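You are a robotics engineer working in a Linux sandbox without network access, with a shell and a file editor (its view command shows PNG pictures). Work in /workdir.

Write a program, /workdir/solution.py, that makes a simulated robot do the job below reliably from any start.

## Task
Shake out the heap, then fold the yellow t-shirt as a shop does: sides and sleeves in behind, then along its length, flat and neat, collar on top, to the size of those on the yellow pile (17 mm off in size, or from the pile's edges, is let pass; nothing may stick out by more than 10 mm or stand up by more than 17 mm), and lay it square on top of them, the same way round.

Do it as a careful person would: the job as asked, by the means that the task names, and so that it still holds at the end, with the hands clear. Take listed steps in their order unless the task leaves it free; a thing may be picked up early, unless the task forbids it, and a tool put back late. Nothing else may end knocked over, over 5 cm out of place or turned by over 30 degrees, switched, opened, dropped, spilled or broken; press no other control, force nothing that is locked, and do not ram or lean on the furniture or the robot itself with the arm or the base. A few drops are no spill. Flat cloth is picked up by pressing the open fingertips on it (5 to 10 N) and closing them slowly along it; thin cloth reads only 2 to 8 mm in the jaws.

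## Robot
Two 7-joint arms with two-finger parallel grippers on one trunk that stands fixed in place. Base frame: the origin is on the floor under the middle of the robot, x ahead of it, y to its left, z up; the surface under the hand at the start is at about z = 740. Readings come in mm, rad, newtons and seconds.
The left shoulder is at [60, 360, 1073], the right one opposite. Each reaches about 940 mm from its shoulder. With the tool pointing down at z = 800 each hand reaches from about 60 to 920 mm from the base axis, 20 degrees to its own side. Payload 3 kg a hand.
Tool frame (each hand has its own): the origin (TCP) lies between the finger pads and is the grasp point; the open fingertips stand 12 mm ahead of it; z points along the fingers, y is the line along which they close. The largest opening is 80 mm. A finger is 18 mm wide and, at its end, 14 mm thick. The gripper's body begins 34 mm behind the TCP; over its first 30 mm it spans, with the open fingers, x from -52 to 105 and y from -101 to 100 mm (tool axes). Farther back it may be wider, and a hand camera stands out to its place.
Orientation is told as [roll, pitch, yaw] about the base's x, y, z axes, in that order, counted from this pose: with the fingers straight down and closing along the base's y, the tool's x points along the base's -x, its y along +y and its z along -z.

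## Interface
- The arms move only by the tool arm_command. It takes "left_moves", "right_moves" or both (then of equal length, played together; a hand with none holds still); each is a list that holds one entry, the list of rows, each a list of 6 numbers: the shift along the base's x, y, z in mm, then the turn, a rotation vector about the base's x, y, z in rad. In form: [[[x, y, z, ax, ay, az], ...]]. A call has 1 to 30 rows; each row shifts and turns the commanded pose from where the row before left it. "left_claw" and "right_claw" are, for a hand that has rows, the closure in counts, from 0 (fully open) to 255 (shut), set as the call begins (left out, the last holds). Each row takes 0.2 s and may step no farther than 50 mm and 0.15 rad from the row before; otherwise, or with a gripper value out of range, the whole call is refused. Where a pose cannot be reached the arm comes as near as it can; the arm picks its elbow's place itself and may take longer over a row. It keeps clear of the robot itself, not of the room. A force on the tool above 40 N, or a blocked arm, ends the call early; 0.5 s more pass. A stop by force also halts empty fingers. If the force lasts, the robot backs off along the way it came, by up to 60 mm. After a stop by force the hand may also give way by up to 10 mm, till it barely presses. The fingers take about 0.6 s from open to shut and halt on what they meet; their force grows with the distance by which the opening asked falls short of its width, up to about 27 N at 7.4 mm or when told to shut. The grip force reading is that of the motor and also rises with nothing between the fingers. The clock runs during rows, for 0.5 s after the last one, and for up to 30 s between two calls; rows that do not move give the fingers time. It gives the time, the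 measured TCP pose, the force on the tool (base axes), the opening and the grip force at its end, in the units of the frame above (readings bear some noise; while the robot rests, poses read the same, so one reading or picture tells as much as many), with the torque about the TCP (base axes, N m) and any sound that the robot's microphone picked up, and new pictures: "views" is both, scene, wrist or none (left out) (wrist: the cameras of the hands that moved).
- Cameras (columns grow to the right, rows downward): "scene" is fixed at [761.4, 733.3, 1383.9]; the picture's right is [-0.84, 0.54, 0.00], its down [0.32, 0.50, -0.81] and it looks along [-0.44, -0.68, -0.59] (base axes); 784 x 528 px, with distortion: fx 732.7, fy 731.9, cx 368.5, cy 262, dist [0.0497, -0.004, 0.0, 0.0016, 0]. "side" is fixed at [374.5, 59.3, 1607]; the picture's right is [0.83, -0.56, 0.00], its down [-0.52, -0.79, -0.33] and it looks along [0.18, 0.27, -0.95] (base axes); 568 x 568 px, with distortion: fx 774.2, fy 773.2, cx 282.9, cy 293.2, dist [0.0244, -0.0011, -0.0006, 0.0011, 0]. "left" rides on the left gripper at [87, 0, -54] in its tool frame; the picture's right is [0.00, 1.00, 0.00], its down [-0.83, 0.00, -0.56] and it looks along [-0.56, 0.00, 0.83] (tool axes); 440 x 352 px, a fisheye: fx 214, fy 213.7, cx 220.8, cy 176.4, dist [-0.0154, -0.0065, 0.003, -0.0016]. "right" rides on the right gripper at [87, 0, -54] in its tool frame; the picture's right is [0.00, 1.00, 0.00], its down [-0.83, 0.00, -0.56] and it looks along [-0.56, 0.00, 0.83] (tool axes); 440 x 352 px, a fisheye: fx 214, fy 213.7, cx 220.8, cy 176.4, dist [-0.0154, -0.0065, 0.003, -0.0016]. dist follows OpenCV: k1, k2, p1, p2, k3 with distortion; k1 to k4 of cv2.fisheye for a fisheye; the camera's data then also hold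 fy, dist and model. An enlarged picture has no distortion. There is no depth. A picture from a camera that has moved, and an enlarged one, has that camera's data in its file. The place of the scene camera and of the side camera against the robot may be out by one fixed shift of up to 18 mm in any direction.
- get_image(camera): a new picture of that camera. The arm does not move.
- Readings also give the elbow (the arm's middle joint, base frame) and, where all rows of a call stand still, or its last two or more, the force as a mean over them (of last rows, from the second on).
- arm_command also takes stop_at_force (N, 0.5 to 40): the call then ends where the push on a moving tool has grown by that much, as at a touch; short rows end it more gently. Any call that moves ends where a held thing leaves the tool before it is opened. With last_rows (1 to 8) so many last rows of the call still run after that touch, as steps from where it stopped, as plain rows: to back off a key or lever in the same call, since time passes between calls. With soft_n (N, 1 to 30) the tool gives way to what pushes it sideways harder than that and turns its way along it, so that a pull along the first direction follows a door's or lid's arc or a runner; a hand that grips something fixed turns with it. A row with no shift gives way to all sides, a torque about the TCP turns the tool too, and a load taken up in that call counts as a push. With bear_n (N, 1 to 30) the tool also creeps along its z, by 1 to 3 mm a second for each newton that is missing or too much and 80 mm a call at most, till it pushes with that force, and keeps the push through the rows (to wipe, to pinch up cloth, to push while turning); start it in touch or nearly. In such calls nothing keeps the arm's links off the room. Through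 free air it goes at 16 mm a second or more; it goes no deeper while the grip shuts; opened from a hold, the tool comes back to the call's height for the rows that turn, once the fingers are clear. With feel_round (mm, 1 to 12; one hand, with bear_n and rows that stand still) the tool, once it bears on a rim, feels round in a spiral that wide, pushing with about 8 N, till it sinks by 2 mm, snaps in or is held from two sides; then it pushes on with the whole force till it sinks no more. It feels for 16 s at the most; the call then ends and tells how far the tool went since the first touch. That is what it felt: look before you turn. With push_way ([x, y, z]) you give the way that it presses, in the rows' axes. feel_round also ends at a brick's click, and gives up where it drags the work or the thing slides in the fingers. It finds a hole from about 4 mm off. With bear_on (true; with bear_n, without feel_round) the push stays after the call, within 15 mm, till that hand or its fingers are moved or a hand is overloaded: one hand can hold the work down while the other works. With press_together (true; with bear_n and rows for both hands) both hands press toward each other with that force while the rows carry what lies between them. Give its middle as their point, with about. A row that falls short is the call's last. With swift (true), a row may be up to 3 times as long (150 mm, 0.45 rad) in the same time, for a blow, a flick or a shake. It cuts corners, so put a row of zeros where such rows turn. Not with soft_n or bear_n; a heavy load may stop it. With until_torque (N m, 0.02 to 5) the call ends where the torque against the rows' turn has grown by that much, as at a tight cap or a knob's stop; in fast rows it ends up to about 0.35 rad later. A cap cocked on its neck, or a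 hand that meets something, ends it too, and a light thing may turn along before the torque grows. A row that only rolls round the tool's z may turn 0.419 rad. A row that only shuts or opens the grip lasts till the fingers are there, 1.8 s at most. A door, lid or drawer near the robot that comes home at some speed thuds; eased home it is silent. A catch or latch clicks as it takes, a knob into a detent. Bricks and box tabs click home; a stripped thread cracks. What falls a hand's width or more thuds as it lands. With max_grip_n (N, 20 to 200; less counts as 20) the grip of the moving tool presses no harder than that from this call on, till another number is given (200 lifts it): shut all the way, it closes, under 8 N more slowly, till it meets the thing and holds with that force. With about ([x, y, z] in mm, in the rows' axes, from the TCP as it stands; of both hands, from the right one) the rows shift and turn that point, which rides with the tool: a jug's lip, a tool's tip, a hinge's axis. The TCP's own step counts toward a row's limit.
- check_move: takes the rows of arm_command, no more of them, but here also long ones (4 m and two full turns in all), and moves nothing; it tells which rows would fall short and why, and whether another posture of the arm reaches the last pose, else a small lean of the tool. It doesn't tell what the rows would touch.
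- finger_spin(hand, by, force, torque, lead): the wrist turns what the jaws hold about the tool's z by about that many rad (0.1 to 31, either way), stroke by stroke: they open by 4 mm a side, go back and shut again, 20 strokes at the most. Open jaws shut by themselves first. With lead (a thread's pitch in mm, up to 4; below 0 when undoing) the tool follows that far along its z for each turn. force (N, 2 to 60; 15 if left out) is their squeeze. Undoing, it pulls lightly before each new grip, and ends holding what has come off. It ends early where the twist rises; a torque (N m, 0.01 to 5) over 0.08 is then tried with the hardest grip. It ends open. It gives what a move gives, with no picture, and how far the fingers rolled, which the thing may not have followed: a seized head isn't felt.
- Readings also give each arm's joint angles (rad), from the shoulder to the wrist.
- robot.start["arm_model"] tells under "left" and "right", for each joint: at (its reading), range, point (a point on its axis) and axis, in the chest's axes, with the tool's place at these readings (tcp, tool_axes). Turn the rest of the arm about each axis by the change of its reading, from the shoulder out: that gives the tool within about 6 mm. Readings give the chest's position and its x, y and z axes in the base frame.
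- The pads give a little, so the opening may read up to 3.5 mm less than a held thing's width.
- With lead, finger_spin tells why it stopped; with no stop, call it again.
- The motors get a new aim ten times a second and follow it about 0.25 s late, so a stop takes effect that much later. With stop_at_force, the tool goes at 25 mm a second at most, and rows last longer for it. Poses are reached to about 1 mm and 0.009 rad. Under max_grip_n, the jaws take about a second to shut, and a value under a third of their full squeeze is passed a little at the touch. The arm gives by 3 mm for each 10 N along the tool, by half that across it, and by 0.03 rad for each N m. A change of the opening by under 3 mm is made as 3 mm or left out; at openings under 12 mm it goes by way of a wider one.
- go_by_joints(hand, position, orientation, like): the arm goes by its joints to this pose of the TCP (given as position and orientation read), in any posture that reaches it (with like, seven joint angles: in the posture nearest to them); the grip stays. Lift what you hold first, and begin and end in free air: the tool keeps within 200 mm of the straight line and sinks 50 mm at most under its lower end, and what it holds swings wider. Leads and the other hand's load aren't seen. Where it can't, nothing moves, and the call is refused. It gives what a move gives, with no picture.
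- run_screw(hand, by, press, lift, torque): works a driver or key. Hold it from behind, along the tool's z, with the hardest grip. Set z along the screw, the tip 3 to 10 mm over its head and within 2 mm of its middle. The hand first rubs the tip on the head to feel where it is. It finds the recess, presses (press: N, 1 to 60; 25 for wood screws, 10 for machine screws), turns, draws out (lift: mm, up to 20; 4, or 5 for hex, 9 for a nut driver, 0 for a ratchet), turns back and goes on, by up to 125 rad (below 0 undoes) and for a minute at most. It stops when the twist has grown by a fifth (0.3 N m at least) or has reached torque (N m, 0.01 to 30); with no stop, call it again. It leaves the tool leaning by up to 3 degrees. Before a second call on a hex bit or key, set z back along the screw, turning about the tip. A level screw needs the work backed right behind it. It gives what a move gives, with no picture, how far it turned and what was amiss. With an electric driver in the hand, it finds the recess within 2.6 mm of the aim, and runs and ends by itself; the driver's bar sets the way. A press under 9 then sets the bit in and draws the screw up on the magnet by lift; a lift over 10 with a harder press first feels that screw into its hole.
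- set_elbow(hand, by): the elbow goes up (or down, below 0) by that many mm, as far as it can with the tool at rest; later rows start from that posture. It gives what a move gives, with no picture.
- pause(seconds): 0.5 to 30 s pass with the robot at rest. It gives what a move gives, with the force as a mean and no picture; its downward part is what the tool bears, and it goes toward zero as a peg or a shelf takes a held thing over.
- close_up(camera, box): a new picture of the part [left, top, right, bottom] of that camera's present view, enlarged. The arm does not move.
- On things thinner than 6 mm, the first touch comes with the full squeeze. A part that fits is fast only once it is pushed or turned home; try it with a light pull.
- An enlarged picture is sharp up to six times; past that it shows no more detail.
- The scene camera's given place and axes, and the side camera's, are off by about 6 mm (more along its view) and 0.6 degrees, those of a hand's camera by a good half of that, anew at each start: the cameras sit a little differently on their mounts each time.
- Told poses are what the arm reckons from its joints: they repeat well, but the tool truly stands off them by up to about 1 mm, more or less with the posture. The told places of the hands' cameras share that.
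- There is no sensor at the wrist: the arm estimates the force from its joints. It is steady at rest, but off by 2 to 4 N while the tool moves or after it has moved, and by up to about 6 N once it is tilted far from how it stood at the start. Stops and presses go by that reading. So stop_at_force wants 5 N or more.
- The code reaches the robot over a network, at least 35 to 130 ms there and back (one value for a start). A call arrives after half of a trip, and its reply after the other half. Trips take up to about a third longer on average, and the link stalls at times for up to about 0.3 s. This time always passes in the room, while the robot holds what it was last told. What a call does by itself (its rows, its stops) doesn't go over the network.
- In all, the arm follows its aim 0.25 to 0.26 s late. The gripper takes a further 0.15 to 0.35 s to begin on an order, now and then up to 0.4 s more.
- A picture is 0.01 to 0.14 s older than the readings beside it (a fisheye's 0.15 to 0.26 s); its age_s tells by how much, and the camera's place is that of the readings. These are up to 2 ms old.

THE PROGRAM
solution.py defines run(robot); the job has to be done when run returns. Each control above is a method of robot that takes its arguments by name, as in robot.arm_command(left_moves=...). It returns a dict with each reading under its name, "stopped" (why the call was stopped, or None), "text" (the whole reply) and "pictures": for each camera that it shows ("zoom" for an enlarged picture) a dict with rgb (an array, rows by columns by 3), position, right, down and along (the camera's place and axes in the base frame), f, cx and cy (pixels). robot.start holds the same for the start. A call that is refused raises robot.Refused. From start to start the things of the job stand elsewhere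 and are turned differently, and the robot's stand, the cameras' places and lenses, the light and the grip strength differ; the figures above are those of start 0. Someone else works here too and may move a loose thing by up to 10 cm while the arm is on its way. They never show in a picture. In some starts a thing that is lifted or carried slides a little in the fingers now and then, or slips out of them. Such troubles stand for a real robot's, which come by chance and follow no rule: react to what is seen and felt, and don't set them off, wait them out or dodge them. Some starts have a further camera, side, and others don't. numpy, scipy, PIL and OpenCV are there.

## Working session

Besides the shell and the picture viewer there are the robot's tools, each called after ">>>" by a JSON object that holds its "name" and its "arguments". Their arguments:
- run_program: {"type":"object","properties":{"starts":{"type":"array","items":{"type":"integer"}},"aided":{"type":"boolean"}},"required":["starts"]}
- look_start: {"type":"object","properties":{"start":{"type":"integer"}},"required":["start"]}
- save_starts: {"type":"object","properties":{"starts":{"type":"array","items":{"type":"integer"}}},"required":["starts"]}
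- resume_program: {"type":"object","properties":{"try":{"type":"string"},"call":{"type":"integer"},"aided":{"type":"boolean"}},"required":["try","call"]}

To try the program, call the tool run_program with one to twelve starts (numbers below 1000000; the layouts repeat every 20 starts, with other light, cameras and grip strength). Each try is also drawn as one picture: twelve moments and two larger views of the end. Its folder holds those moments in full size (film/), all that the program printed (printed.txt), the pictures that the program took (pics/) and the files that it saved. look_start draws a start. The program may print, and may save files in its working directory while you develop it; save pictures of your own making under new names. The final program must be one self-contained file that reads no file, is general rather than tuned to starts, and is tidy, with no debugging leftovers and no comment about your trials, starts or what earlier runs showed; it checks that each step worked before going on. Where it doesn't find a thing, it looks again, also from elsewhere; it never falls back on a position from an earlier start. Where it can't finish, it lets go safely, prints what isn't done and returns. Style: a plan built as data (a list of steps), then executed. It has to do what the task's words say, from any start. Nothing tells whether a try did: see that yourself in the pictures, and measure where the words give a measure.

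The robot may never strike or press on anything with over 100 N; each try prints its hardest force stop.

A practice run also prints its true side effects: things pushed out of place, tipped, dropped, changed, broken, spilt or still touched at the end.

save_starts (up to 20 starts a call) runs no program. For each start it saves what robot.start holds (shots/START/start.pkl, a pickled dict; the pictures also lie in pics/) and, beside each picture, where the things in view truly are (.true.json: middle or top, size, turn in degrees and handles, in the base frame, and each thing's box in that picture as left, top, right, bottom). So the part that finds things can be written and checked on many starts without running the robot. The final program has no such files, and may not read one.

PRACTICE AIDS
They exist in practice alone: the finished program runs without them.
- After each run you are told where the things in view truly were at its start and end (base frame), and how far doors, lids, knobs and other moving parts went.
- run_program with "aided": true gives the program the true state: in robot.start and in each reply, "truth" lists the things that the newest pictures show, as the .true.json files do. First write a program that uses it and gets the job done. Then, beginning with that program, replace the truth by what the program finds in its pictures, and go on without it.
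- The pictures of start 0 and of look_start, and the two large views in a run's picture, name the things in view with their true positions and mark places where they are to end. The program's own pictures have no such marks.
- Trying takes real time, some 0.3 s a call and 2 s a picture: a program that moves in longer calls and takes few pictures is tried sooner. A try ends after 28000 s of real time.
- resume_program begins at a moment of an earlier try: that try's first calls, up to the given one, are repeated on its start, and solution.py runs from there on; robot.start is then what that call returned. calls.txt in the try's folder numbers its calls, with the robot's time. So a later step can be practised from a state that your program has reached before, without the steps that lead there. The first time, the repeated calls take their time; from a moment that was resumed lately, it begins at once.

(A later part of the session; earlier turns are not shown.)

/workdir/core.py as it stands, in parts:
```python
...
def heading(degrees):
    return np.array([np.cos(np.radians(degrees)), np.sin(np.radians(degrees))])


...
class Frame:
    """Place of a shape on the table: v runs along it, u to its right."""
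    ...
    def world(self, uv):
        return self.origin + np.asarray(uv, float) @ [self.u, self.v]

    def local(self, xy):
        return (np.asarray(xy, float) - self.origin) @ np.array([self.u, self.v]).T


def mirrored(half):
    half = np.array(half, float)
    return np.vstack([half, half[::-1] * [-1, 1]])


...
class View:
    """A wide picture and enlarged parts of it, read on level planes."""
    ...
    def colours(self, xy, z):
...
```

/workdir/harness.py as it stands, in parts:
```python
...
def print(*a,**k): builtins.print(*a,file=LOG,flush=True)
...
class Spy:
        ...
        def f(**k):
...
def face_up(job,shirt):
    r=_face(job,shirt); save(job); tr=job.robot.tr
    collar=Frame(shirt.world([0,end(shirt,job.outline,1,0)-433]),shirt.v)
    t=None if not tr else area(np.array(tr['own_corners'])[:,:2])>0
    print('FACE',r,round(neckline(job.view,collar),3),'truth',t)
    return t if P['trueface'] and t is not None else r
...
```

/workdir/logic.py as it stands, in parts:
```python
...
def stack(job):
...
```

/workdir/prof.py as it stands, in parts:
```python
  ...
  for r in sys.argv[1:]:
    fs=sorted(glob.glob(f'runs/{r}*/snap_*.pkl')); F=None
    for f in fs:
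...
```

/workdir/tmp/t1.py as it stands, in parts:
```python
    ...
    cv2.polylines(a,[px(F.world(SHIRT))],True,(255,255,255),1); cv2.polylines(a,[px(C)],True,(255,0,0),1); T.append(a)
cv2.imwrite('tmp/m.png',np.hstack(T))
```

>>> {"name": "run_program", "arguments": {"starts": [0,1,2,3,4,8,11,12,5,6,9,10], "aided": true}}

```text
start 0: the program ran to its end; ended at 255 s after 135 calls; force stops 0; side effects: none; picture: runs/018_start0/film.png
truly, at the start (base frame, mm): yellow t-shirt middle [595.0, 261.0, 767.0], its own corners (two of the hem, then the upper outer ends) [[605.0, 256.0, 741.0], [572.0, 305.0, 741.0], [550.0, 339.0, 742.0], [645.0, 184.0, 741.0]], the middle of its top edge [599.0, 369.0, 743.0], 25% lying open; folded yellow t-shirt middle [695.0, 14.0, 771.0], turned -60.0 degrees
truly, at the end (base frame, mm): yellow t-shirt middle [666.0, 2.0, 796.0], its own corners (two of the hem, then the upper outer ends) [[661.0, 113.0, 744.0], [776.0, -20.0, 789.0], [693.0, -56.0, 790.0], [677.0, 34.0, 793.0]], the middle of its top edge [760.0, 59.0, 783.0], 31% lying open; folded yellow t-shirt middle [695.0, 14.0, 771.0], turned -60.0 degrees; folded yellow t-shirt middle [701.0, 18.0, 750.0], turned -62.0 degrees

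start 1: the program ran to its end; ended at 262 s after 135 calls; force stops 0; side effects: none; picture: runs/018_start1/film.png
truly, at the start (base frame, mm): yellow t-shirt middle [599.0, 285.0, 767.0], its own corners (two of the hem, then the upper outer ends) [[604.0, 294.0, 741.0], [554.0, 263.0, 741.0], [519.0, 244.0, 742.0], [679.0, 331.0, 741.0]], the middle of its top edge [492.0, 294.0, 743.0], 24% lying open; folded yellow t-shirt middle [657.0, -64.0, 771.0], turned -93.0 degrees; folded yellow t-shirt middle [667.0, -64.0, 750.0], turned -96.0 degrees
truly, at the end (base frame, mm): yellow t-shirt middle [642.0, -54.0, 795.0], its own corners (two of the hem, then the upper outer ends) [[727.0, 29.0, 773.0], [662.0, -153.0, 783.0], [653.0, -107.0, 801.0], [691.0, -14.0, 796.0]], the middle of its top edge [757.0, -70.0, 785.0], 33% lying open; folded yellow t-shirt middle [657.0, -64.0, 771.0], turned -93.0 degrees; folded yellow t-shirt middle [667.0, -64.0, 750.0], turned -96.0 degrees

start 2: the program ran to its end; ended at 381 s after 174 calls; force stops 0; side effects: none; picture: runs/018_start2/film.png
truly, at the start (base frame, mm): yellow t-shirt middle [601.0, 281.0, 767.0], its own corners (two of the hem, then the upper outer ends) [[608.0, 289.0, 741.0], [552.0, 271.0, 741.0], [514.0, 259.0, 742.0], [689.0, 308.0, 741.0]], the middle of its top edge [499.0, 314.0, 743.0], 24% lying open; folded yellow t-shirt middle [620.0, 41.0, 771.0], turned -99.0 degrees; folded yellow t-shirt middle [630.0, 37.0, 750.0], turned -101.0 degrees
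truly, at the end (base frame, mm): yellow t-shirt middle [511.0, 431.0, 746.0], its own corners (two of the hem, then the upper outer ends) [[774.0, 432.0, 751.0], [597.0, 178.0, 750.0], [294.0, 307.0, 742.0], [480.0, 634.0, 762.0]], the middle of its top edge [382.0, 545.0, 742.0], 84% lying open; folded yellow t-shirt middle [620.0, 38.0, 771.0], turned -98.0 degrees; folded yellow t-shirt middle [630.0, 35.0, 750.0], turned -101.0 degrees

start 3: the program ran to its end; ended at 263 s after 135 calls; force stops 0; side effects: none; picture: runs/018_start3/film.png
truly, at the start (base frame, mm): yellow t-shirt middle [596.0, 288.0, 767.0], its own corners (two of the hem, then the upper outer ends) [[599.0, 298.0, 741.0], [558.0, 255.0, 741.0], [530.0, 227.0, 742.0], [661.0, 353.0, 741.0]], the middle of its top edge [490.0, 268.0, 743.0], 25% lying open; folded yellow t-shirt middle [568.0, -47.0, 771.0], turned -83.0 degrees; folded yellow t-shirt middle [580.0, -38.0, 750.0], turned -86.0 degrees
truly, at the end (base frame, mm): yellow t-shirt middle [522.0, -45.0, 796.0], its own corners (two of the hem, then the upper outer ends) [[633.0, 25.0, 791.0], [632.0, -77.0, 789.0], [553.0, -82.0, 792.0], [525.0, -66.0, 803.0]], the middle of its top edge [625.0, -31.0, 790.0], 24% lying open; folded yellow t-shirt middle [568.0, -47.0, 771.0], turned -83.0 degrees; folded yellow t-shirt middle [580.0, -38.0, 750.0], turned -86.0 degrees

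start 4: the program ran to its end; ended at 427 s after 171 calls; force stops 0; side effects: none; picture: runs/018_start4/film.png
truly, at the start (base frame, mm): yellow t-shirt middle [586.0, 258.0, 767.0], its own corners (two of the hem, then the upper outer ends) [[592.0, 249.0, 741.0], [590.0, 308.0, 741.0], [590.0, 348.0, 742.0], [587.0, 166.0, 741.0]], the middle of its top edge [647.0, 347.0, 743.0], 24% lying open; folded yellow t-shirt middle [569.0, -55.0, 771.0], turned -77.0 degrees; folded yellow t-shirt middle [579.0, -43.0, 750.0], turned -79.0 degrees
truly, at the end (base frame, mm): yellow t-shirt middle [529.0, 378.0, 745.0], its own corners (two of the hem, then the upper outer ends) [[787.0, 403.0, 748.0], [678.0, 184.0, 746.0], [378.0, 266.0, 741.0], [501.0, 621.0, 746.0]], the middle of its top edge [353.0, 462.0, 742.0], 88% lying open; folded yellow t-shirt middle [569.0, -55.0, 771.0], turned -77.0 degrees; folded yellow t-shirt middle [579.0, -43.0, 750.0], turned -79.0 degrees

start 8: the program ran to its end; ended at 265 s after 135 calls; force stops 0; side effects: none; picture: runs/018_start8/film.png
truly, at the start (base frame, mm): yellow t-shirt middle [602.0, 277.0, 767.0], its own corners (two of the hem, then the upper outer ends) [[611.0, 283.0, 741.0], [552.0, 278.0, 741.0], [512.0, 276.0, 742.0], [694.0, 283.0, 741.0]], the middle of its top edge [510.0, 333.0, 743.0], 24% lying open; folded yellow t-shirt middle [582.0, -11.0, 771.0], turned -115.0 degrees; folded yellow t-shirt middle [591.0, -6.0, 750.0], turned -118.0 degrees
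truly, at the end (base frame, mm): yellow t-shirt middle [561.0, 1.0, 798.0], its own corners (two of the hem, then the upper outer ends) [[681.0, 29.0, 792.0], [604.0, -83.0, 795.0], [573.0, -21.0, 801.0], [603.0, 37.0, 800.0]], the middle of its top edge [666.0, -20.0, 783.0], 27% lying open; folded yellow t-shirt middle [582.0, -11.0, 771.0], turned -115.0 degrees; folded yellow t-shirt middle [591.0, -6.0, 750.0], turned -118.0 degrees

start 11: the program ran to its end; ended at 285 s after 135 calls; force stops 0; side effects: none; picture: runs/018_start11/film.png
truly, at the start (base frame, mm): yellow t-shirt middle [568.0, 278.0, 767.0], its own corners (two of the hem, then the upper outer ends) [[558.0, 275.0, 741.0], [615.0, 262.0, 741.0], [654.0, 252.0, 742.0], [479.0, 301.0, 741.0]], the middle of its top edge [639.0, 197.0, 743.0], 25% lying open; folded yellow t-shirt middle [702.0, -45.0, 771.0], turned -83.0 degrees
truly, at the end (base frame, mm): yellow t-shirt middle [674.0, -44.0, 797.0], its own corners (two of the hem, then the upper outer ends) [[747.0, 81.0, 760.0], [750.0, -132.0, 783.0], [709.0, -91.0, 812.0], [701.0, -1.0, 804.0]], the middle of its top edge [790.0, -24.0, 783.0], 29% lying open; folded yellow t-shirt middle [702.0, -45.0, 771.0], turned -83.0 degrees; folded yellow t-shirt middle [713.0, -36.0, 750.0], turned -85.0 degrees

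start 12: the program ran to its end; ended at 264 s after 135 calls; force stops 0; side effects: none; picture: runs/018_start12/film.png
truly, at the start (base frame, mm): yellow t-shirt middle [568.0, 277.0, 767.0], its own corners (two of the hem, then the upper outer ends) [[558.0, 274.0, 741.0], [616.0, 264.0, 741.0], [655.0, 255.0, 742.0], [478.0, 296.0, 741.0]], the middle of its top edge [643.0, 200.0, 743.0], 24% lying open; folded yellow t-shirt middle [710.0, -38.0, 771.0], turned -66.0 degrees
truly, at the end (base frame, mm): yellow t-shirt middle [669.0, -46.0, 797.0], its own corners (two of the hem, then the upper outer ends) [[697.0, 74.0, 757.0], [785.0, -50.0, 790.0], [746.0, -114.0, 796.0], [657.0, -68.0, 789.0]], the middle of its top edge [752.0, 21.0, 789.0], 26% lying open; folded yellow t-shirt middle [710.0, -38.0, 771.0], turned -66.0 degrees; folded yellow t-shirt middle [717.0, -31.0, 750.0], turned -69.0 degrees

start 5: the program ran to its end; ended at 331 s after 160 calls; force stops 0; side effects: none; picture: runs/018_start5/film.png
truly, at the start (base frame, mm): yellow t-shirt middle [593.0, 267.0, 768.0], its own corners (two of the hem, then the upper outer ends) [[643.0, 226.0, 742.0], [651.0, 317.0, 742.0], [634.0, 354.0, 741.0], [600.0, 174.0, 741.0]], the middle of its top edge [510.0, 327.0, 742.0], 20% lying open; folded yellow t-shirt middle [593.0, -59.0, 771.0], turned -90.0 degrees; folded yellow t-shirt middle [603.0, -56.0, 750.0], turned -93.0 degrees
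truly, at the end (base frame, mm): yellow t-shirt middle [571.0, -59.0, 797.0], its own corners (two of the hem, then the upper outer ends) [[643.0, 6.0, 787.0], [641.0, -107.0, 795.0], [592.0, -105.0, 791.0], [619.0, -62.0, 809.0]], the middle of its top edge [681.0, -56.0, 783.0], 28% lying open; folded yellow t-shirt middle [593.0, -59.0, 771.0], turned -90.0 degrees; folded yellow t-shirt middle [603.0, -56.0, 750.0], turned -93.0 degrees

start 6: the program ran to its end; ended at 315 s after 160 calls; force stops 0; side effects: none; picture: runs/018_start6/film.png
truly, at the start (base frame, mm): yellow t-shirt middle [582.0, 265.0, 768.0], its own corners (two of the hem, then the upper outer ends) [[574.0, 200.0, 742.0], [656.0, 242.0, 742.0], [678.0, 276.0, 741.0], [508.0, 208.0, 741.0]], the middle of its top edge [588.0, 367.0, 742.0], 20% lying open; folded yellow t-shirt middle [712.0, -33.0, 771.0], turned -105.0 degrees; folded yellow t-shirt middle [721.0, -33.0, 750.0], turned -107.0 degrees
truly, at the end (base frame, mm): yellow t-shirt middle [689.0, -34.0, 797.0], its own corners (two of the hem, then the upper outer ends) [[808.0, 0.0, 789.0], [725.0, -139.0, 760.0], [693.0, -53.0, 793.0], [712.0, 19.0, 791.0]], the middle of its top edge [801.0, -58.0, 783.0], 29% lying open; folded yellow t-shirt middle [712.0, -33.0, 771.0], turned -105.0 degrees; folded yellow t-shirt middle [721.0, -33.0, 750.0], turned -107.0 degrees

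start 9: the program ran to its end; ended at 312 s after 157 calls; force stops 2, the hardest at 40 N; side effects: none; picture: runs/018_start9/film.png
truly, at the start (base frame, mm): yellow t-shirt middle [583.0, 286.0, 768.0], its own corners (two of the hem, then the upper outer ends) [[567.0, 349.0, 742.0], [507.0, 280.0, 742.0], [499.0, 240.0, 741.0], [632.0, 365.0, 741.0]], the middle of its top edge [616.0, 189.0, 742.0], 20% lying open; folded yellow t-shirt middle [607.0, -16.0, 771.0], turned -64.0 degrees; folded yellow t-shirt middle [614.0, -10.0, 750.0], turned -66.0 degrees
truly, at the end (base frame, mm): yellow t-shirt middle [513.0, 416.0, 748.0], its own corners (two of the hem, then the upper outer ends) [[321.0, 586.0, 742.0], [292.0, 267.0, 745.0], [613.0, 199.0, 753.0], [602.0, 614.0, 745.0]], the middle of its top edge [647.0, 405.0, 743.0], 80% lying open; folded yellow t-shirt middle [607.0, -16.0, 771.0], turned -64.0 degrees; folded yellow t-shirt middle [614.0, -10.0, 750.0], turned -66.0 degrees

start 10: the program ran to its end; ended at 366 s after 174 calls; force stops 0; side effects: none; picture: runs/018_start10/film.png
truly, at the start (base frame, mm): yellow t-shirt middle [577.0, 268.0, 768.0], its own corners (two of the hem, then the upper outer ends) [[531.0, 221.0, 742.0], [622.0, 205.0, 742.0], [660.0, 219.0, 741.0], [483.0, 268.0, 741.0]], the middle of its top edge [643.0, 346.0, 742.0], 20% lying open; folded yellow t-shirt middle [737.0, 36.0, 771.0], turned -93.0 degrees; folded yellow t-shirt middle [747.0, 36.0, 750.0], turned -96.0 degrees
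truly, at the end (base frame, mm): yellow t-shirt middle [702.0, 44.0, 797.0], its own corners (two of the hem, then the upper outer ends) [[800.0, 108.0, 792.0], [805.0, -39.0, 785.0], [725.0, 59.0, 787.0], [679.0, 80.0, 788.0]], the middle of its top edge [805.0, 55.0, 790.0], 26% lying open; folded yellow t-shirt middle [737.0, 36.0, 771.0], turned -93.0 degrees; folded yellow t-shirt middle [747.0, 36.0, 750.0], turned -96.0 degrees
```

```bash
cd /workdir; cat > lg.sh <<'E'
for d in $(ls -d runs/$1_start* | sort -V); do echo "=== $d"; grep -E "$2" $d/log.txt | sed 's/np.float64//g;s/array//g' | cut -c1-${3:-190}; done
E
sh lg.sh 018 'MOVE|FACE|Trying|Could|Not done|WALL|Trace|pile err|reach|REFUSED|force' 150
```

```text
=== runs/018_start0
pile error [-0.8 -1.5] 0.7
MOVE hang [687.7 152.9] area 0.26
MOVE spread [476.3 686.3] [405.9 259.5] area 0.43
MOVE trail_hem [663.4 586.1] [552.1 147.5] area 0.67
MOVE lay_flat [717.8 447. ] [571.2 196.2] area 0.74
FACE False 0.016 truth False
pile error [-0.6 -3.8] 1.0
=== runs/018_start1
pile error [-0.3  2.7] -1.1
MOVE hang [699.  371.6] area 0.24
MOVE spread [531.3 604.1] [410.2 167.8] area 0.37
MOVE trail_hem [609.  634.5] [318.5 296.4] area 0.64
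MOVE lay_flat [725.9 457. ] [609.9 199.7] area 0.72
FACE False 0.016 truth False
pile error [0.1 3.6] -0.8
=== runs/018_start2
pile error [3.9 8.1] 0.6
MOVE hang [723.6 342.6] area 0.24
MOVE spread [531.5 638.1] [424.  222.1] area 0.36
Trying again: the hands were stopped on their way
MOVE hang [619.5 165.9] area 0.62
MOVE spread [505.8 692.3] [553.3 247.5] area 0.42
MOVE spread [403.5 451.6] [554.1 209.5] area 0.53
MOVE trail_hem [612.2 558.4] [610.3 153.5] area 0.68
MOVE lay_flat [705.6 459.9] [560.  212.4] area 0.74
FACE True 0.152 truth True
MOVE turn_sleeves [538.9 610. ] [305.5 281.5] area 0.93
MOVE trail_hem [273.6 106. ] [698.4 190.1] area 0.48
REFUSED go_by_joints it found no way there; nothing moved
 [122 5s] t=271.5  right hand out of reach, : row 19 (row 19: the arm would meet the other arm; short by 4.0 mm and 0.017 rad) right joints allow a tu
 [123 1s] t=272.2  right hand out of reach, : row 1 (row 1: joint 7 at its end (1 is at the shoulder); short by 14.0 mm and 0.07 rad) right joints all
 [124 1s] t=273.0  right hand out of reach, : row 1 (row 1: joint 7 at its end (1 is at the shoulder); short by 14.0 mm and 0.07 rad) right joints all
 [125 1s] t=273.8  right hand out of reach, : row 1 (row 1: joint 7 at its end (1 is at the shoulder); short by 14.0 mm and 0.07 rad) right joints all
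Trying again: a hand could not get over the cloth
 [126 1s] t=274.6 ] left hand out of reach, : row 1 (row 1: the arm would meet the other arm; short by 33.0 mm and 0.0 rad)  |l [249 105 897] F[-1  0 
 [127 1s] t=275.5 ] left hand out of reach, : row 1 (row 1: the arm would meet the other arm; short by 23.0 mm and 0.0 rad)  |l [249 105 906] F[-1  0 
 [128 1s] t=276.3 ] left hand out of reach, : row 1 (row 1: the arm would meet the other arm; short by 22.0 mm and 0.0 rad)  |l [249 106 908] F[-1  0 
 [129 1s] t=277.1 ] left hand out of reach, : row 1 (row 1: the arm would meet the other arm; short by 22.0 mm and 0.0 rad)  |l [249 106 908] F[-1  0 
MOVE hang [274.1 103.9] area 0.48
MOVE spread [560.3 654. ] [423.4 266.3] area 0.34
MOVE trail_hem [661.5 622.5] [335.5 354.7] area 0.66
REFUSED go_by_joints it found no way there; nothing moved
 [167 22s] t=366.8 stopped in row 7 (right hand): the force on the tool changed by as much as was asked; the  |l [ 662  562 1129] F[-3 -2 -1] o4.9 |r 
Could not shake the shirt out and lay it face down: the shirt did not come to lie flat.
Not done: shake the shirt out and lay it face down; fold in the first side and sleeve; fold in the second side and sleeve; fold the shirt along its le
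=== runs/018_start3
pile error [-6.2  1.5] -0.4
MOVE hang [664.  403.9] area 0.24
MOVE spread [521.3 600.5] [451.5 157.5] area 0.41
MOVE trail_hem [595.5 656.5] [337.6 289.1] area 0.6
MOVE lay_flat [699.5 464. ] [611.8 205.8] area 0.73
FACE False 0.014 truth False
pile error [-6.1 -0.1] -0.7
=== runs/018_start4
pile error [-5.   3.5] -0.1
MOVE hang [605.6 131.9] area 0.24
MOVE spread [516.5 642.5] [446.  236.1] area 0.33
MOVE trail_hem [647.9 626.4] [327.5 316.3] area 0.58
MOVE lay_flat [707.  458.2] [619.5 192.7] area 0.74
MOVE spread [350.5 511.9] [548.7 189.5] area 0.9
 [70 16s] t=163.8 stopped in row 7 (right hand): the force on the tool changed by as much as was asked; the  |l [ 390  562 1189] F[ 2 -3 -1] o4.2 |r [
MOVE spread [553.3 548.5] [365.6 228. ] area 0.57
 [84 15s] t=199.9 stopped in row 7 (right hand): the force on the tool changed by as much as was asked; the  |l [ 391  550 1189] F[ 2 -3  0] o4.6 |r [
MOVE lay_flat [622.1 158.7] [377.2 146.6] area 0.81
MOVE lay_flat [761.5 393.8] [629.2 190.7] area 0.83
MOVE spread [353.1 517.2] [538.4 203.5] area 0.9
 [124 12s] t=307.1 stopped in row 6 (right hand): the force on the tool changed by as much as was asked; the  |l [ 390  537 1189] F[ 1 -3 -1] o4.0 |r 
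MOVE spread [550.1 519.5] [335.9 203.4] area 0.58
 [138 11s] t=342.9 stopped in row 6 (right hand): the force on the tool changed by as much as was asked; the  |l [ 390  557 1189] F[ 2 -3 -1] o4.6 |r 
MOVE lay_flat [618.5 177.4] [371.3 159.3] area 0.85
MOVE lay_flat [763.6 406. ] [636.2 192.5] area 0.87
Could not shake the shirt out and lay it face down: the shirt did not come to lie flat.
Not done: shake the shirt out and lay it face down; fold in the first side and sleeve; fold in the second side and sleeve; fold the shirt along its le
=== runs/018_start5
pile error [-3.3  7.1] 0.1
MOVE hang [505.1 359.4] area 0.19
MOVE spread [523.4 606.1] [477.6 165.7] area 0.31
MOVE hang [387.6 418.9] area 0.45
MOVE spread [517.6 604.5] [503.7 167.5] area 0.35
MOVE trail_hem [619.1 576.5] [347.5 269.6] area 0.58
 [68 17s] t=154.5 stopped in row 6 (right hand): the force on the tool changed by as much as was asked; the  |l [ 672  528 1128] F[-2 -5 -1] o7.4 |r [
MOVE lay_flat [765.7 399.3] [619.4 170.9] area 0.85
FACE False 0.013 truth False
pile error [-1.4  6.3] 0.2
=== runs/018_start6
pile error [1.8 5.7] -0.2
MOVE hang [612.7 386.2] area 0.2
MOVE spread [521.8 608.3] [473.8 165.7] area 0.39
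MOVE hang [421.5 373.3] area 0.41
MOVE spread [524.8 606.4] [497.4 209.5] area 0.34
MOVE trail_hem [639.5 622.5] [325.6 295.2] area 0.68
MOVE lay_flat [714.8 418.6] [619.7 147.7] area 0.88
FACE False 0.021 truth False
pile error [2.3 6. ] 0.3
=== runs/018_start8
pile error [-0.2  6. ] 0.5
MOVE hang [733.9 312. ] area 0.25
MOVE spread [523.8 622.2] [428.4 193.9] area 0.38
MOVE trail_hem [622.3 622.5] [339.5 289.5] area 0.65
MOVE lay_flat [763.1 408.5] [586.  182.8] area 0.89
FACE False 0.022 truth False
pile error [-0.5  5.4] 0.0
=== runs/018_start9
pile error [-0.6  1.9] 0.3
MOVE hang [603.1 155.8] area 0.21
MOVE spread [532.7 673.9] [479.5 229.7] area 0.39
MOVE spread [629.4 634.5] [389.7 315.2] area 0.55
MOVE lay_flat [617.7 202.7] [386.4 250.6] area 0.72
FACE True 0.119 truth True
MOVE turn_sleeves [497.9 623.4] [310.2 281. ] area 0.94
MOVE trail_hem [293.5  55.3] [694.5 156.6] area 0.58
REFUSED go_by_joints it found no way there; nothing moved
 [80 4s] t=178.8  right hand out of reach, : row 19 (row 19: the arm would meet the other arm; short by 17.0 mm and 0.105 rad) right joints allow a tu
 [81 2s] t=179.6  right hand out of reach, : row 1 (row 1: the arm would meet the other arm; short by 17.0 mm and 0.087 rad) right joints allow a turn
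 [82 1s] t=180.4  right hand out of reach, : row 1 (row 1: the arm would meet the other arm; short by 17.0 mm and 0.087 rad) right joints allow a turn
 [83 1s] t=181.3  right hand out of reach, : row 1 (row 1: the arm would meet the other arm; short by 17.0 mm and 0.087 rad) right joints allow a turn
Trying again: a hand could not get over the cloth
 [84 1s] t=182.3 ] left hand out of reach, : row 1 (row 1: the arm would meet the other arm; short by 38.0 mm and 0.0 rad)  |l [269  53 892] F[-1 -1  
 [85 1s] t=183.1 ] left hand out of reach, : row 1 (row 1: the arm would meet the other arm; short by 32.0 mm and 0.0 rad)  |l [269  53 898] F[-1 -2  
 [86 1s] t=184.0 ] left hand out of reach, : row 1 (row 1: the arm would meet the other arm; short by 32.0 mm and 0.0 rad)  |l [269  53 898] F[-1 -2  
 [87 1s] t=185.0 ] left hand out of reach, : row 1 (row 1: the arm would meet the other arm; short by 32.0 mm and 0.0 rad)  |l [269  53 898] F[-1 -2  
MOVE hang [296.   49.1] area 0.58
Trying again: the fingers closed on nothing
MOVE hang [296.   47.2] area 0.58
Trying again: the fingers closed on nothing
MOVE hang [295.9  48. ] area 0.58
 [116 7s] t=231.5 stopped in row 1 (left hand): the force on the tool passed its limit at 40 N (the readings |l [309  57 752] F[-2  0  3] o0.0
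Trying again: the fingers closed on nothing
MOVE hang [296.9  46.8] area 0.58
Trying again: the fingers closed on nothing
MOVE hang [295.   49.7] area 0.58
 [136 19s] t=261.0 stopped in row 1 (left hand): the force on the tool passed its limit at 40 N (the readings |l [309  60 752] F[-1 -1  1] o1.6
MOVE spread [556.8 612.2] [453.  218.1] area 0.28
Could not shake the shirt out and lay it face down: the shirt did not come to lie flat.
Not done: shake the shirt out and lay it face down; fold in the first side and sleeve; fold in the second side and sleeve; fold the shirt along its le
=== runs/018_start10
pile error [-5.5 -0.5] -0.1
MOVE hang [667.5 350.7] area 0.2
MOVE spread [516.6 660.1] [428.5 219.9] area 0.38
MOVE hang [407.5 425.1] area 0.43
MOVE spread [524.  654.5] [538.7 253.5] area 0.26
MOVE spread [587.3 554.5] [293.5 284.1] area 0.65
 [68 13s] t=148.6 stopped in row 6 (right hand): the force on the tool changed by as much as was asked; the  |l [ 390  608 1187] F[ 1 -1  1] o2.5 |r [
MOVE trail_hem [609.5 590.5] [605.7 169.8] area 0.79
 [82 19s] t=181.2 stopped in row 7 (left hand): the force on the tool changed by as much as was asked; the c |l [ 670  549 1128] F[-1 -2 -1] o2.8 |r [
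MOVE lay_flat [697.6 421.7] [544.1 186.4] area 0.74
FACE False 0.018 truth False
pile error [-5.6 -1.6] -0.1
=== runs/018_start11
pile error [2.5 1.6] -0.2
MOVE hang [436.1 281.5] area 0.23
MOVE spread [521.  596.4] [569.2 181.5] area 0.29
 [29 36s] t=57.1 stopped in row 7 (left hand): the force on the tool changed by as much as was asked; the c |l [ 389  597 1187] F[ 0 -3  0] o5.0 |r [ 
MOVE trail_hem [618.8 604.1] [610.9 130.7] area 0.67
MOVE lay_flat [710.4 453.4] [595.7 197.7] area 0.71
FACE False 0.026 truth False
pile error [1.4 2.2] 0.2
=== runs/018_start12
pile error [-7.  -1.5] 0.3
MOVE hang [427.9 275.3] area 0.24
MOVE spread [517.2 604.4] [478.  165.6] area 0.31
MOVE trail_hem [627.8 564.3] [581.1 113.2] area 0.65
MOVE lay_flat [709.3 447.2] [557.5 206.2] area 0.71
FACE False 0.017 truth False
pile error [-6.7 -2.2] 0.2
```

```bash
cd /workdir; cat > sn.py <<'E'
import cv2,numpy as np,sys,glob,os,pickle,re
exec(open('core.py').read())
# sn.py RUN COLS SCALE pattern [starts] [x0 x1 y0 y1]; COLS 0 = a row per start
def tile(f,a,s):
    d=pickle.load(open(f,'rb')); v=View(*d.get('pics',[d['pic'],d['zoom']])); t=d['truth']; z=745; F=None
    if 'end' in f or 'pile' in f:
        o=[o for o in d['all'] or [] if o['name'].startswith('folded') and o['centre'][2]>765]; z=794 if 'end' in f else 774
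        F=Frame(o[0]['centre'][:2],heading(o[0]['yaw']+90)) if o else Frame(*d['pile'])
    elif MODE=='shirt' and d.get('shirt'):
        F=Frame(*d['shirt']); F=Frame(F.world([0,220 if 'side' in f or 'u.' in f else 320]),F.v); z=745 if 'packet' not in f else 752
    if F is None: F=Frame(((a[0]+a[1])/2,(a[2]+a[3])/2),(1,0))
    H,W=(a[1]-a[0])/2,(a[3]-a[2])/2
    uv=np.stack(np.meshgrid(np.arange(-W,W,s),np.arange(H,-H,-s)),-1); im=v.colours(F.world(uv),z).astype('u1')[:,:,::-1].copy()
    px=lambda q:((np.array(q)*[1,-1]+[W,H])/s).astype(int)
    if 'end' in f or 'pile' in f: cv2.polylines(im,[px(mirrored([[94.5,-114.5],[94.5,114.5]]))],True,(255,0,0),1)
    elif MODE=='shirt':
        for u in(-92,92): cv2.line(im,px([u,-H]),px([u,H]),(255,0,0),1)
    if t:
        for i,p in enumerate(t['own_corners']+[t['neck']]):
            q=px(F.local(p[:2])); cv2.circle(im,q,2,(0,0,255),-1); cv2.putText(im,'hHsSn'[i],(q[0]+4,q[1]),0,0.5,(255,255,255),1)
    cv2.putText(im,f[5:-4].replace('_start',' s').replace('snap_','')+(' %d'%t['top_z'] if t else ''),(3,12),0,0.45,(255,255,255),1)
    return im
MODE=os.environ.get('M','')
runs=sorted(glob.glob('runs/'+sys.argv[1]+'*'),key=lambda r:(r[5:8],len(r),r)); c=int(sys.argv[2]); s=float(sys.argv[3]); pat=sys.argv[4]
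if len(sys.argv)>5 and sys.argv[5]!='all': runs=[r for k in sys.argv[5].split(',') for r in runs if r.endswith('start'+k)]
a=[float(x) for x in sys.argv[6:]] or [230,850,80,760]
rows=[[tile(f,a,s) for f in sorted(glob.glob(r+'/snap_*.pkl')) if re.search('_\d+('+pat+')\.pkl',f)] for r in runs]; rows=[r for r in rows if r]
if c: T=sum(rows,[]); rows=[T[i:i+c] for i in range(0,len(T),c)]
n=max(map(len,rows)); im=np.vstack([np.hstack(r+[r[0]*0]*(n-len(r))) for r in rows]); print(im.shape); cv2.imwrite(os.environ.get('O','tmp/m.png'),im)
E
python3 sn.py 018 12 3.2 u 2>&1 | tail -1
```

```text
(1552, 2556, 3)
```

View /workdir/tmp/m.png

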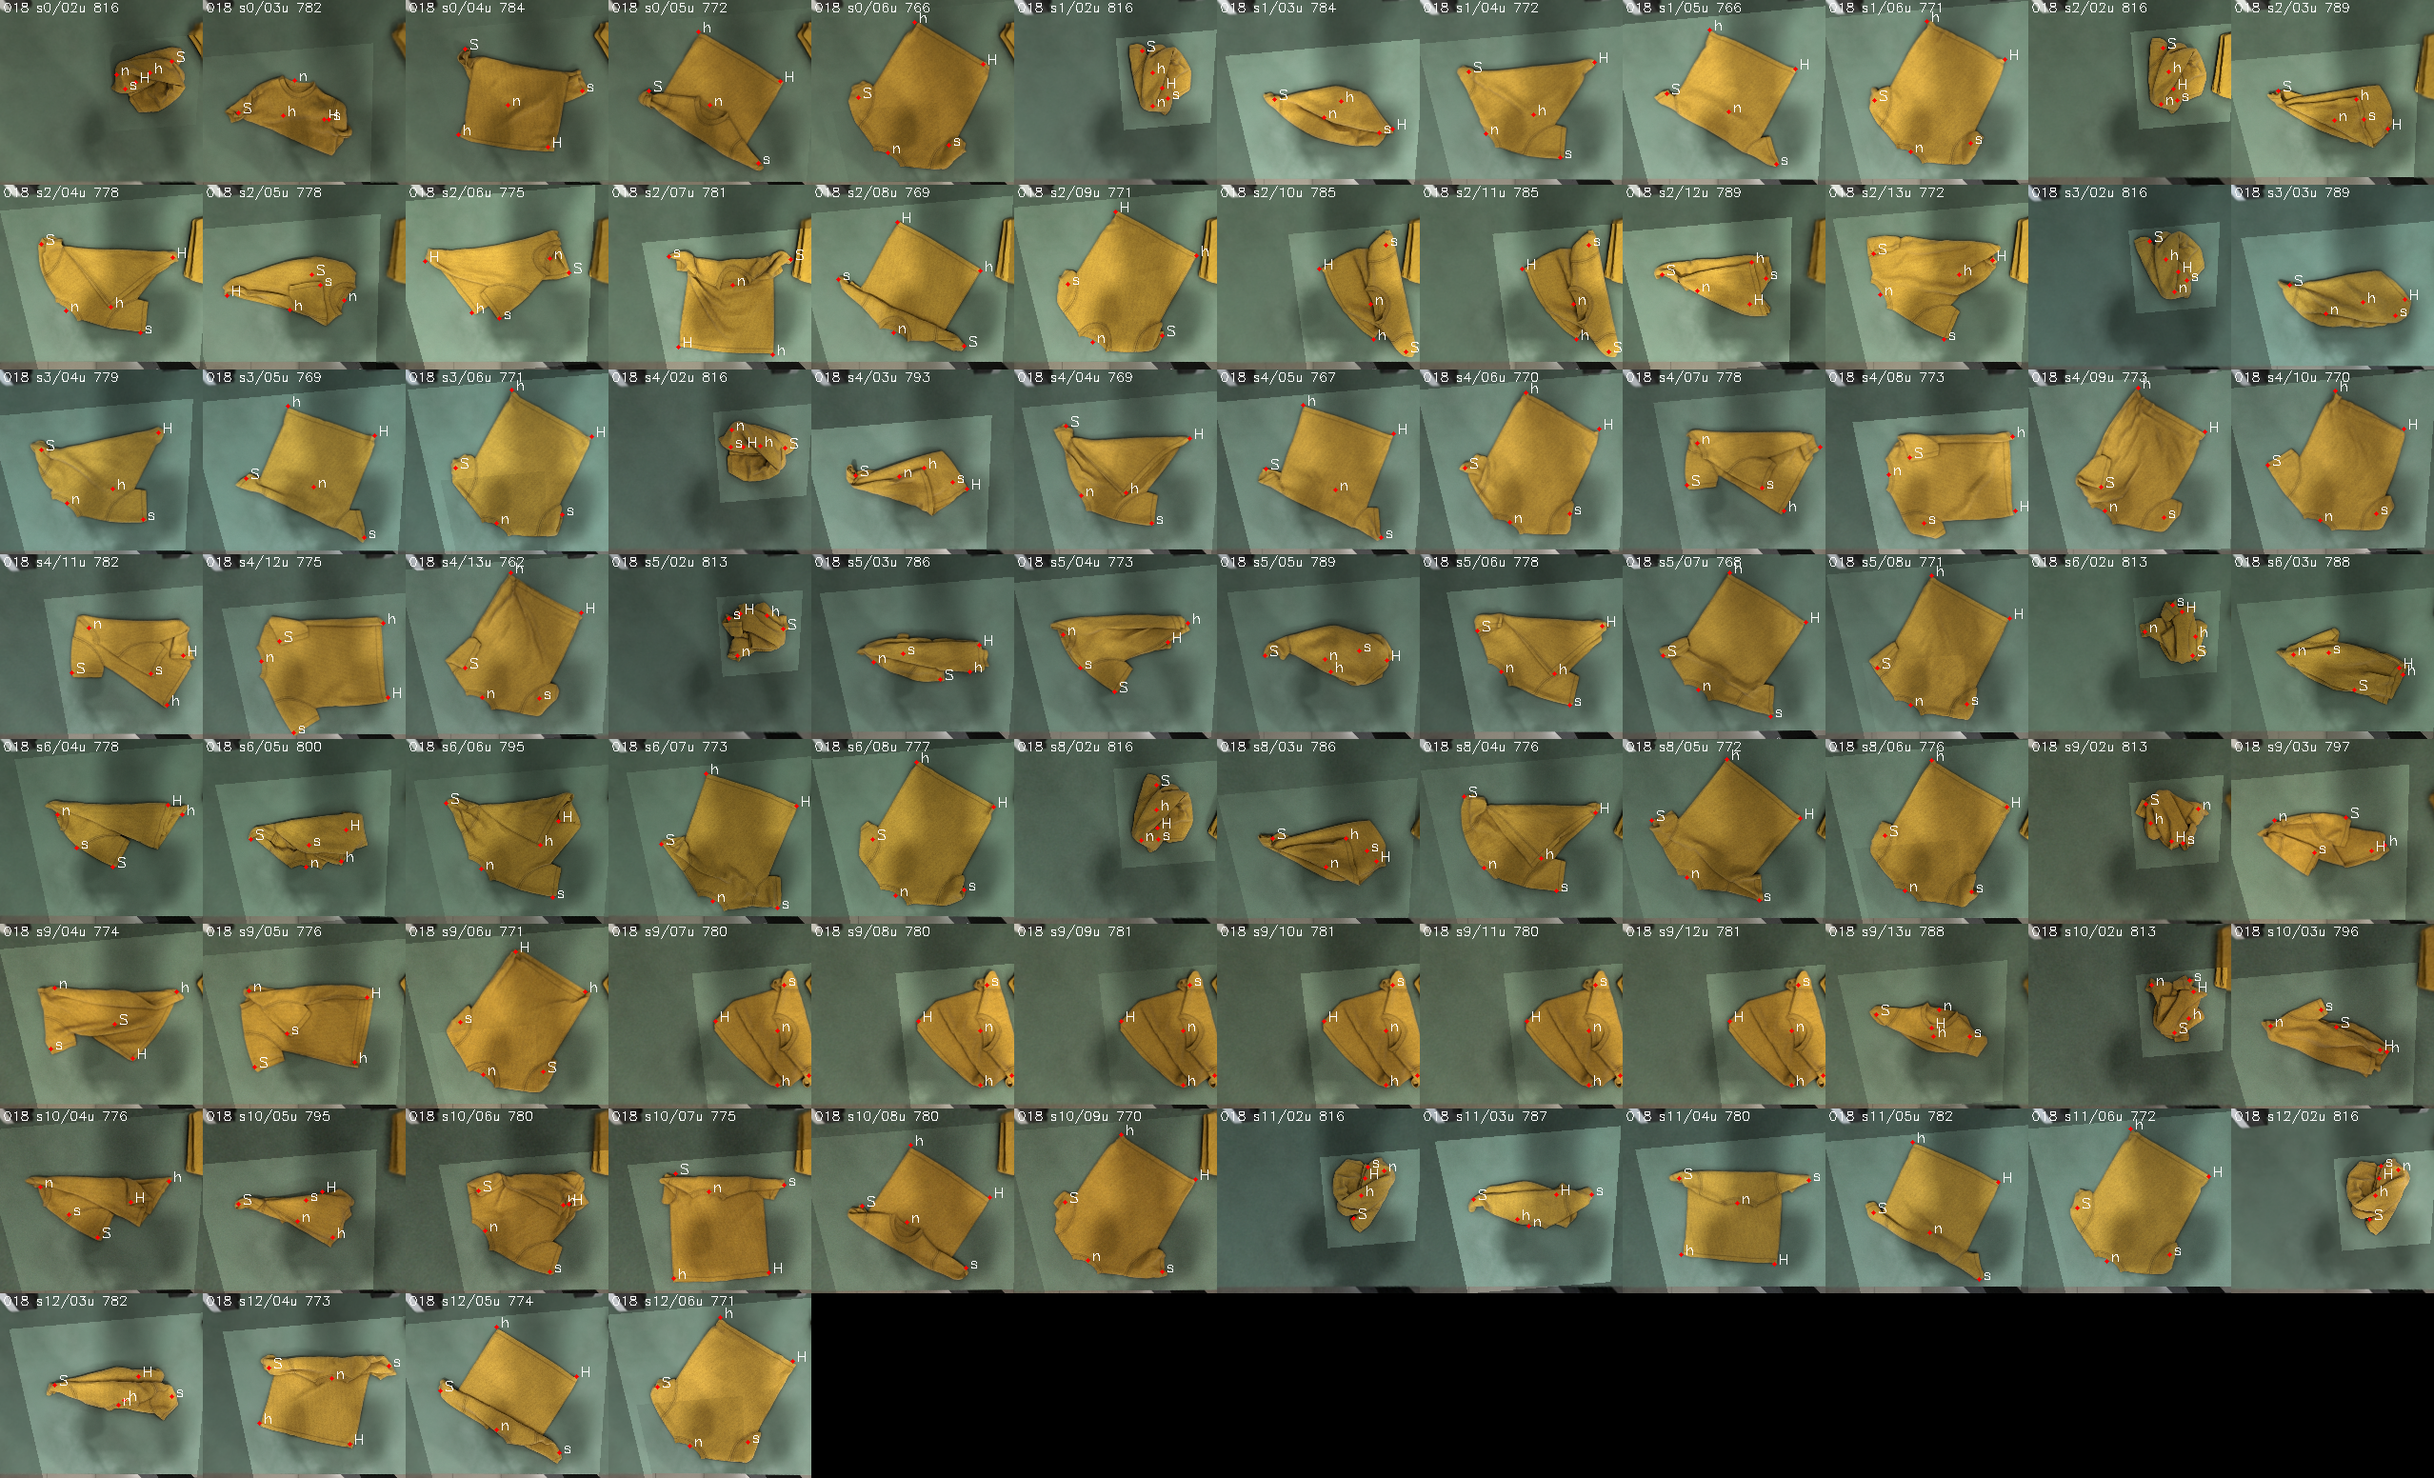

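```bash
cd /workdir; ls; wc -l core.py logic.py harness.py params.py; cat params.py; cat build.sh; cat lg.sh; cat sn.py
```

```text
build.sh
core.py
dev.py
exp.py
exp12.py
harness.py
kin.py
lg.sh
lib0.py
logic.py
mock.py
mont.py
old
params.py
pics
prof.py
runs
shots
sn.py
snaps.py
solution.py
start0
t1.py
t2.py
tmp
  424 core.py
  501 logic.py
   67 harness.py
    4 params.py
  996 total
P=dict(stitch=0.07,neck=0.05,moves=12,attempts=1,wall=3000,trueface=True,
       w=40,d=10,along=False,creep=False,peak=0.8,tout=20,hv=35,hhalf=94,hdv=-5,shalf=104,sdv=12,len=236,cend=5)
_a=dict(); _b=dict(creep=True,hhalf=88,shalf=94,len=222); _c=dict(along=True,d=14,hv=30,hhalf=88,shalf=94); _d=dict(w=50,d=12,creep=True,hhalf=88,shalf=94,peak=1.0,len=222)
VARIANTS={0:_a,1:_b,2:_c,3:_d,4:_a,8:_b,11:_c,12:_d,5:_a,6:_b,9:_c,10:_d}
cat core.py logic.py harness.py params.py > solution.py
for d in $(ls -d runs/$1_start* | sort -V); do echo "=== $d"; grep -E "$2" $d/log.txt | sed 's/np.float64//g;s/array//g' | cut -c1-${3:-190}; done
import cv2,numpy as np,sys,glob,os,pickle,re
exec(open('core.py').read())
# sn.py RUN COLS SCALE pattern [starts] [x0 x1 y0 y1]; COLS 0 = a row per start
def tile(f,a,s):
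    d=pickle.load(open(f,'rb')); v=View(*d.get('pics',[d['pic'],d['zoom']])); t=d['truth']; z=745; F=None
    if 'end' in f or 'pile' in f:
        o=[o for o in d['all'] or [] if o['name'].startswith('folded') and o['centre'][2]>765]; z=794 if 'end' in f else 774
        F=Frame(o[0]['centre'][:2],heading(o[0]['yaw']+90)) if o else Frame(*d['pile'])
    elif MODE=='shirt' and d.get('shirt'):
        F=Frame(*d['shirt']); F=Frame(F.world([0,220 if 'side' in f or 'u.' in f else 320]),F.v); z=745 if 'packet' not in f else 752
    if F is None: F=Frame(((a[0]+a[1])/2,(a[2]+a[3])/2),(1,0))
    H,W=(a[1]-a[0])/2,(a[3]-a[2])/2
    uv=np.stack(np.meshgrid(np.arange(-W,W,s),np.arange(H,-H,-s)),-1); im=v.colours(F.world(uv),z).astype('u1')[:,:,::-1].copy()
    px=lambda q:((np.array(q)*[1,-1]+[W,H])/s).astype(int)
    if 'end' in f or 'pile' in f: cv2.polylines(im,[px(mirrored([[94.5,-114.5],[94.5,114.5]]))],True,(255,0,0),1)
    elif MODE=='shirt':
        for u in(-92,92): cv2.line(im,px([u,-H]),px([u,H]),(255,0,0),1)
    if t:
        for i,p in enumerate(t['own_corners']+[t['neck']]):
            q=px(F.local(p[:2])); cv2.circle(im,q,2,(0,0,255),-1); cv2.putText(im,'hHsSn'[i],(q[0]+4,q[1]),0,0.5,(255,255,255),1)
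    cv2.putText(im,f[5:-4].replace('_start',' s').replace('snap_','')+(' %d'%t['top_z'] if t else ''),(3,12),0,0.45,(255,255,255),1)
    return im
MODE=os.environ.get('M','')
runs=sorted(glob.glob('runs/'+sys.argv[1]+'*'),key=lambda r:(r[5:8],len(r),r)); c=int(sys.argv[2]); s=float(sys.argv[3]); pat=sys.argv[4]
if len(sys.argv)>5 and sys.argv[5]!='all': runs=[r for k in sys.argv[5].split(',') for r in runs if r.endswith('start'+k)]
a=[float(x) for x in sys.argv[6:]] or [230,850,80,760]
rows=[[tile(f,a,s) for f in sorted(glob.glob(r+'/snap_*.pkl')) if re.search('_\d+('+pat+')\.pkl',f)] for r in runs]; rows=[r for r in rows if r]
if c: T=sum(rows,[]); rows=[T[i:i+c] for i in range(0,len(T),c)]
n=max(map(len,rows)); im=np.vstack([np.hstack(r+[r[0]*0]*(n-len(r))) for r in rows]); print(im.shape); cv2.imwrite(os.environ.get('O','tmp/m.png'),im)
```

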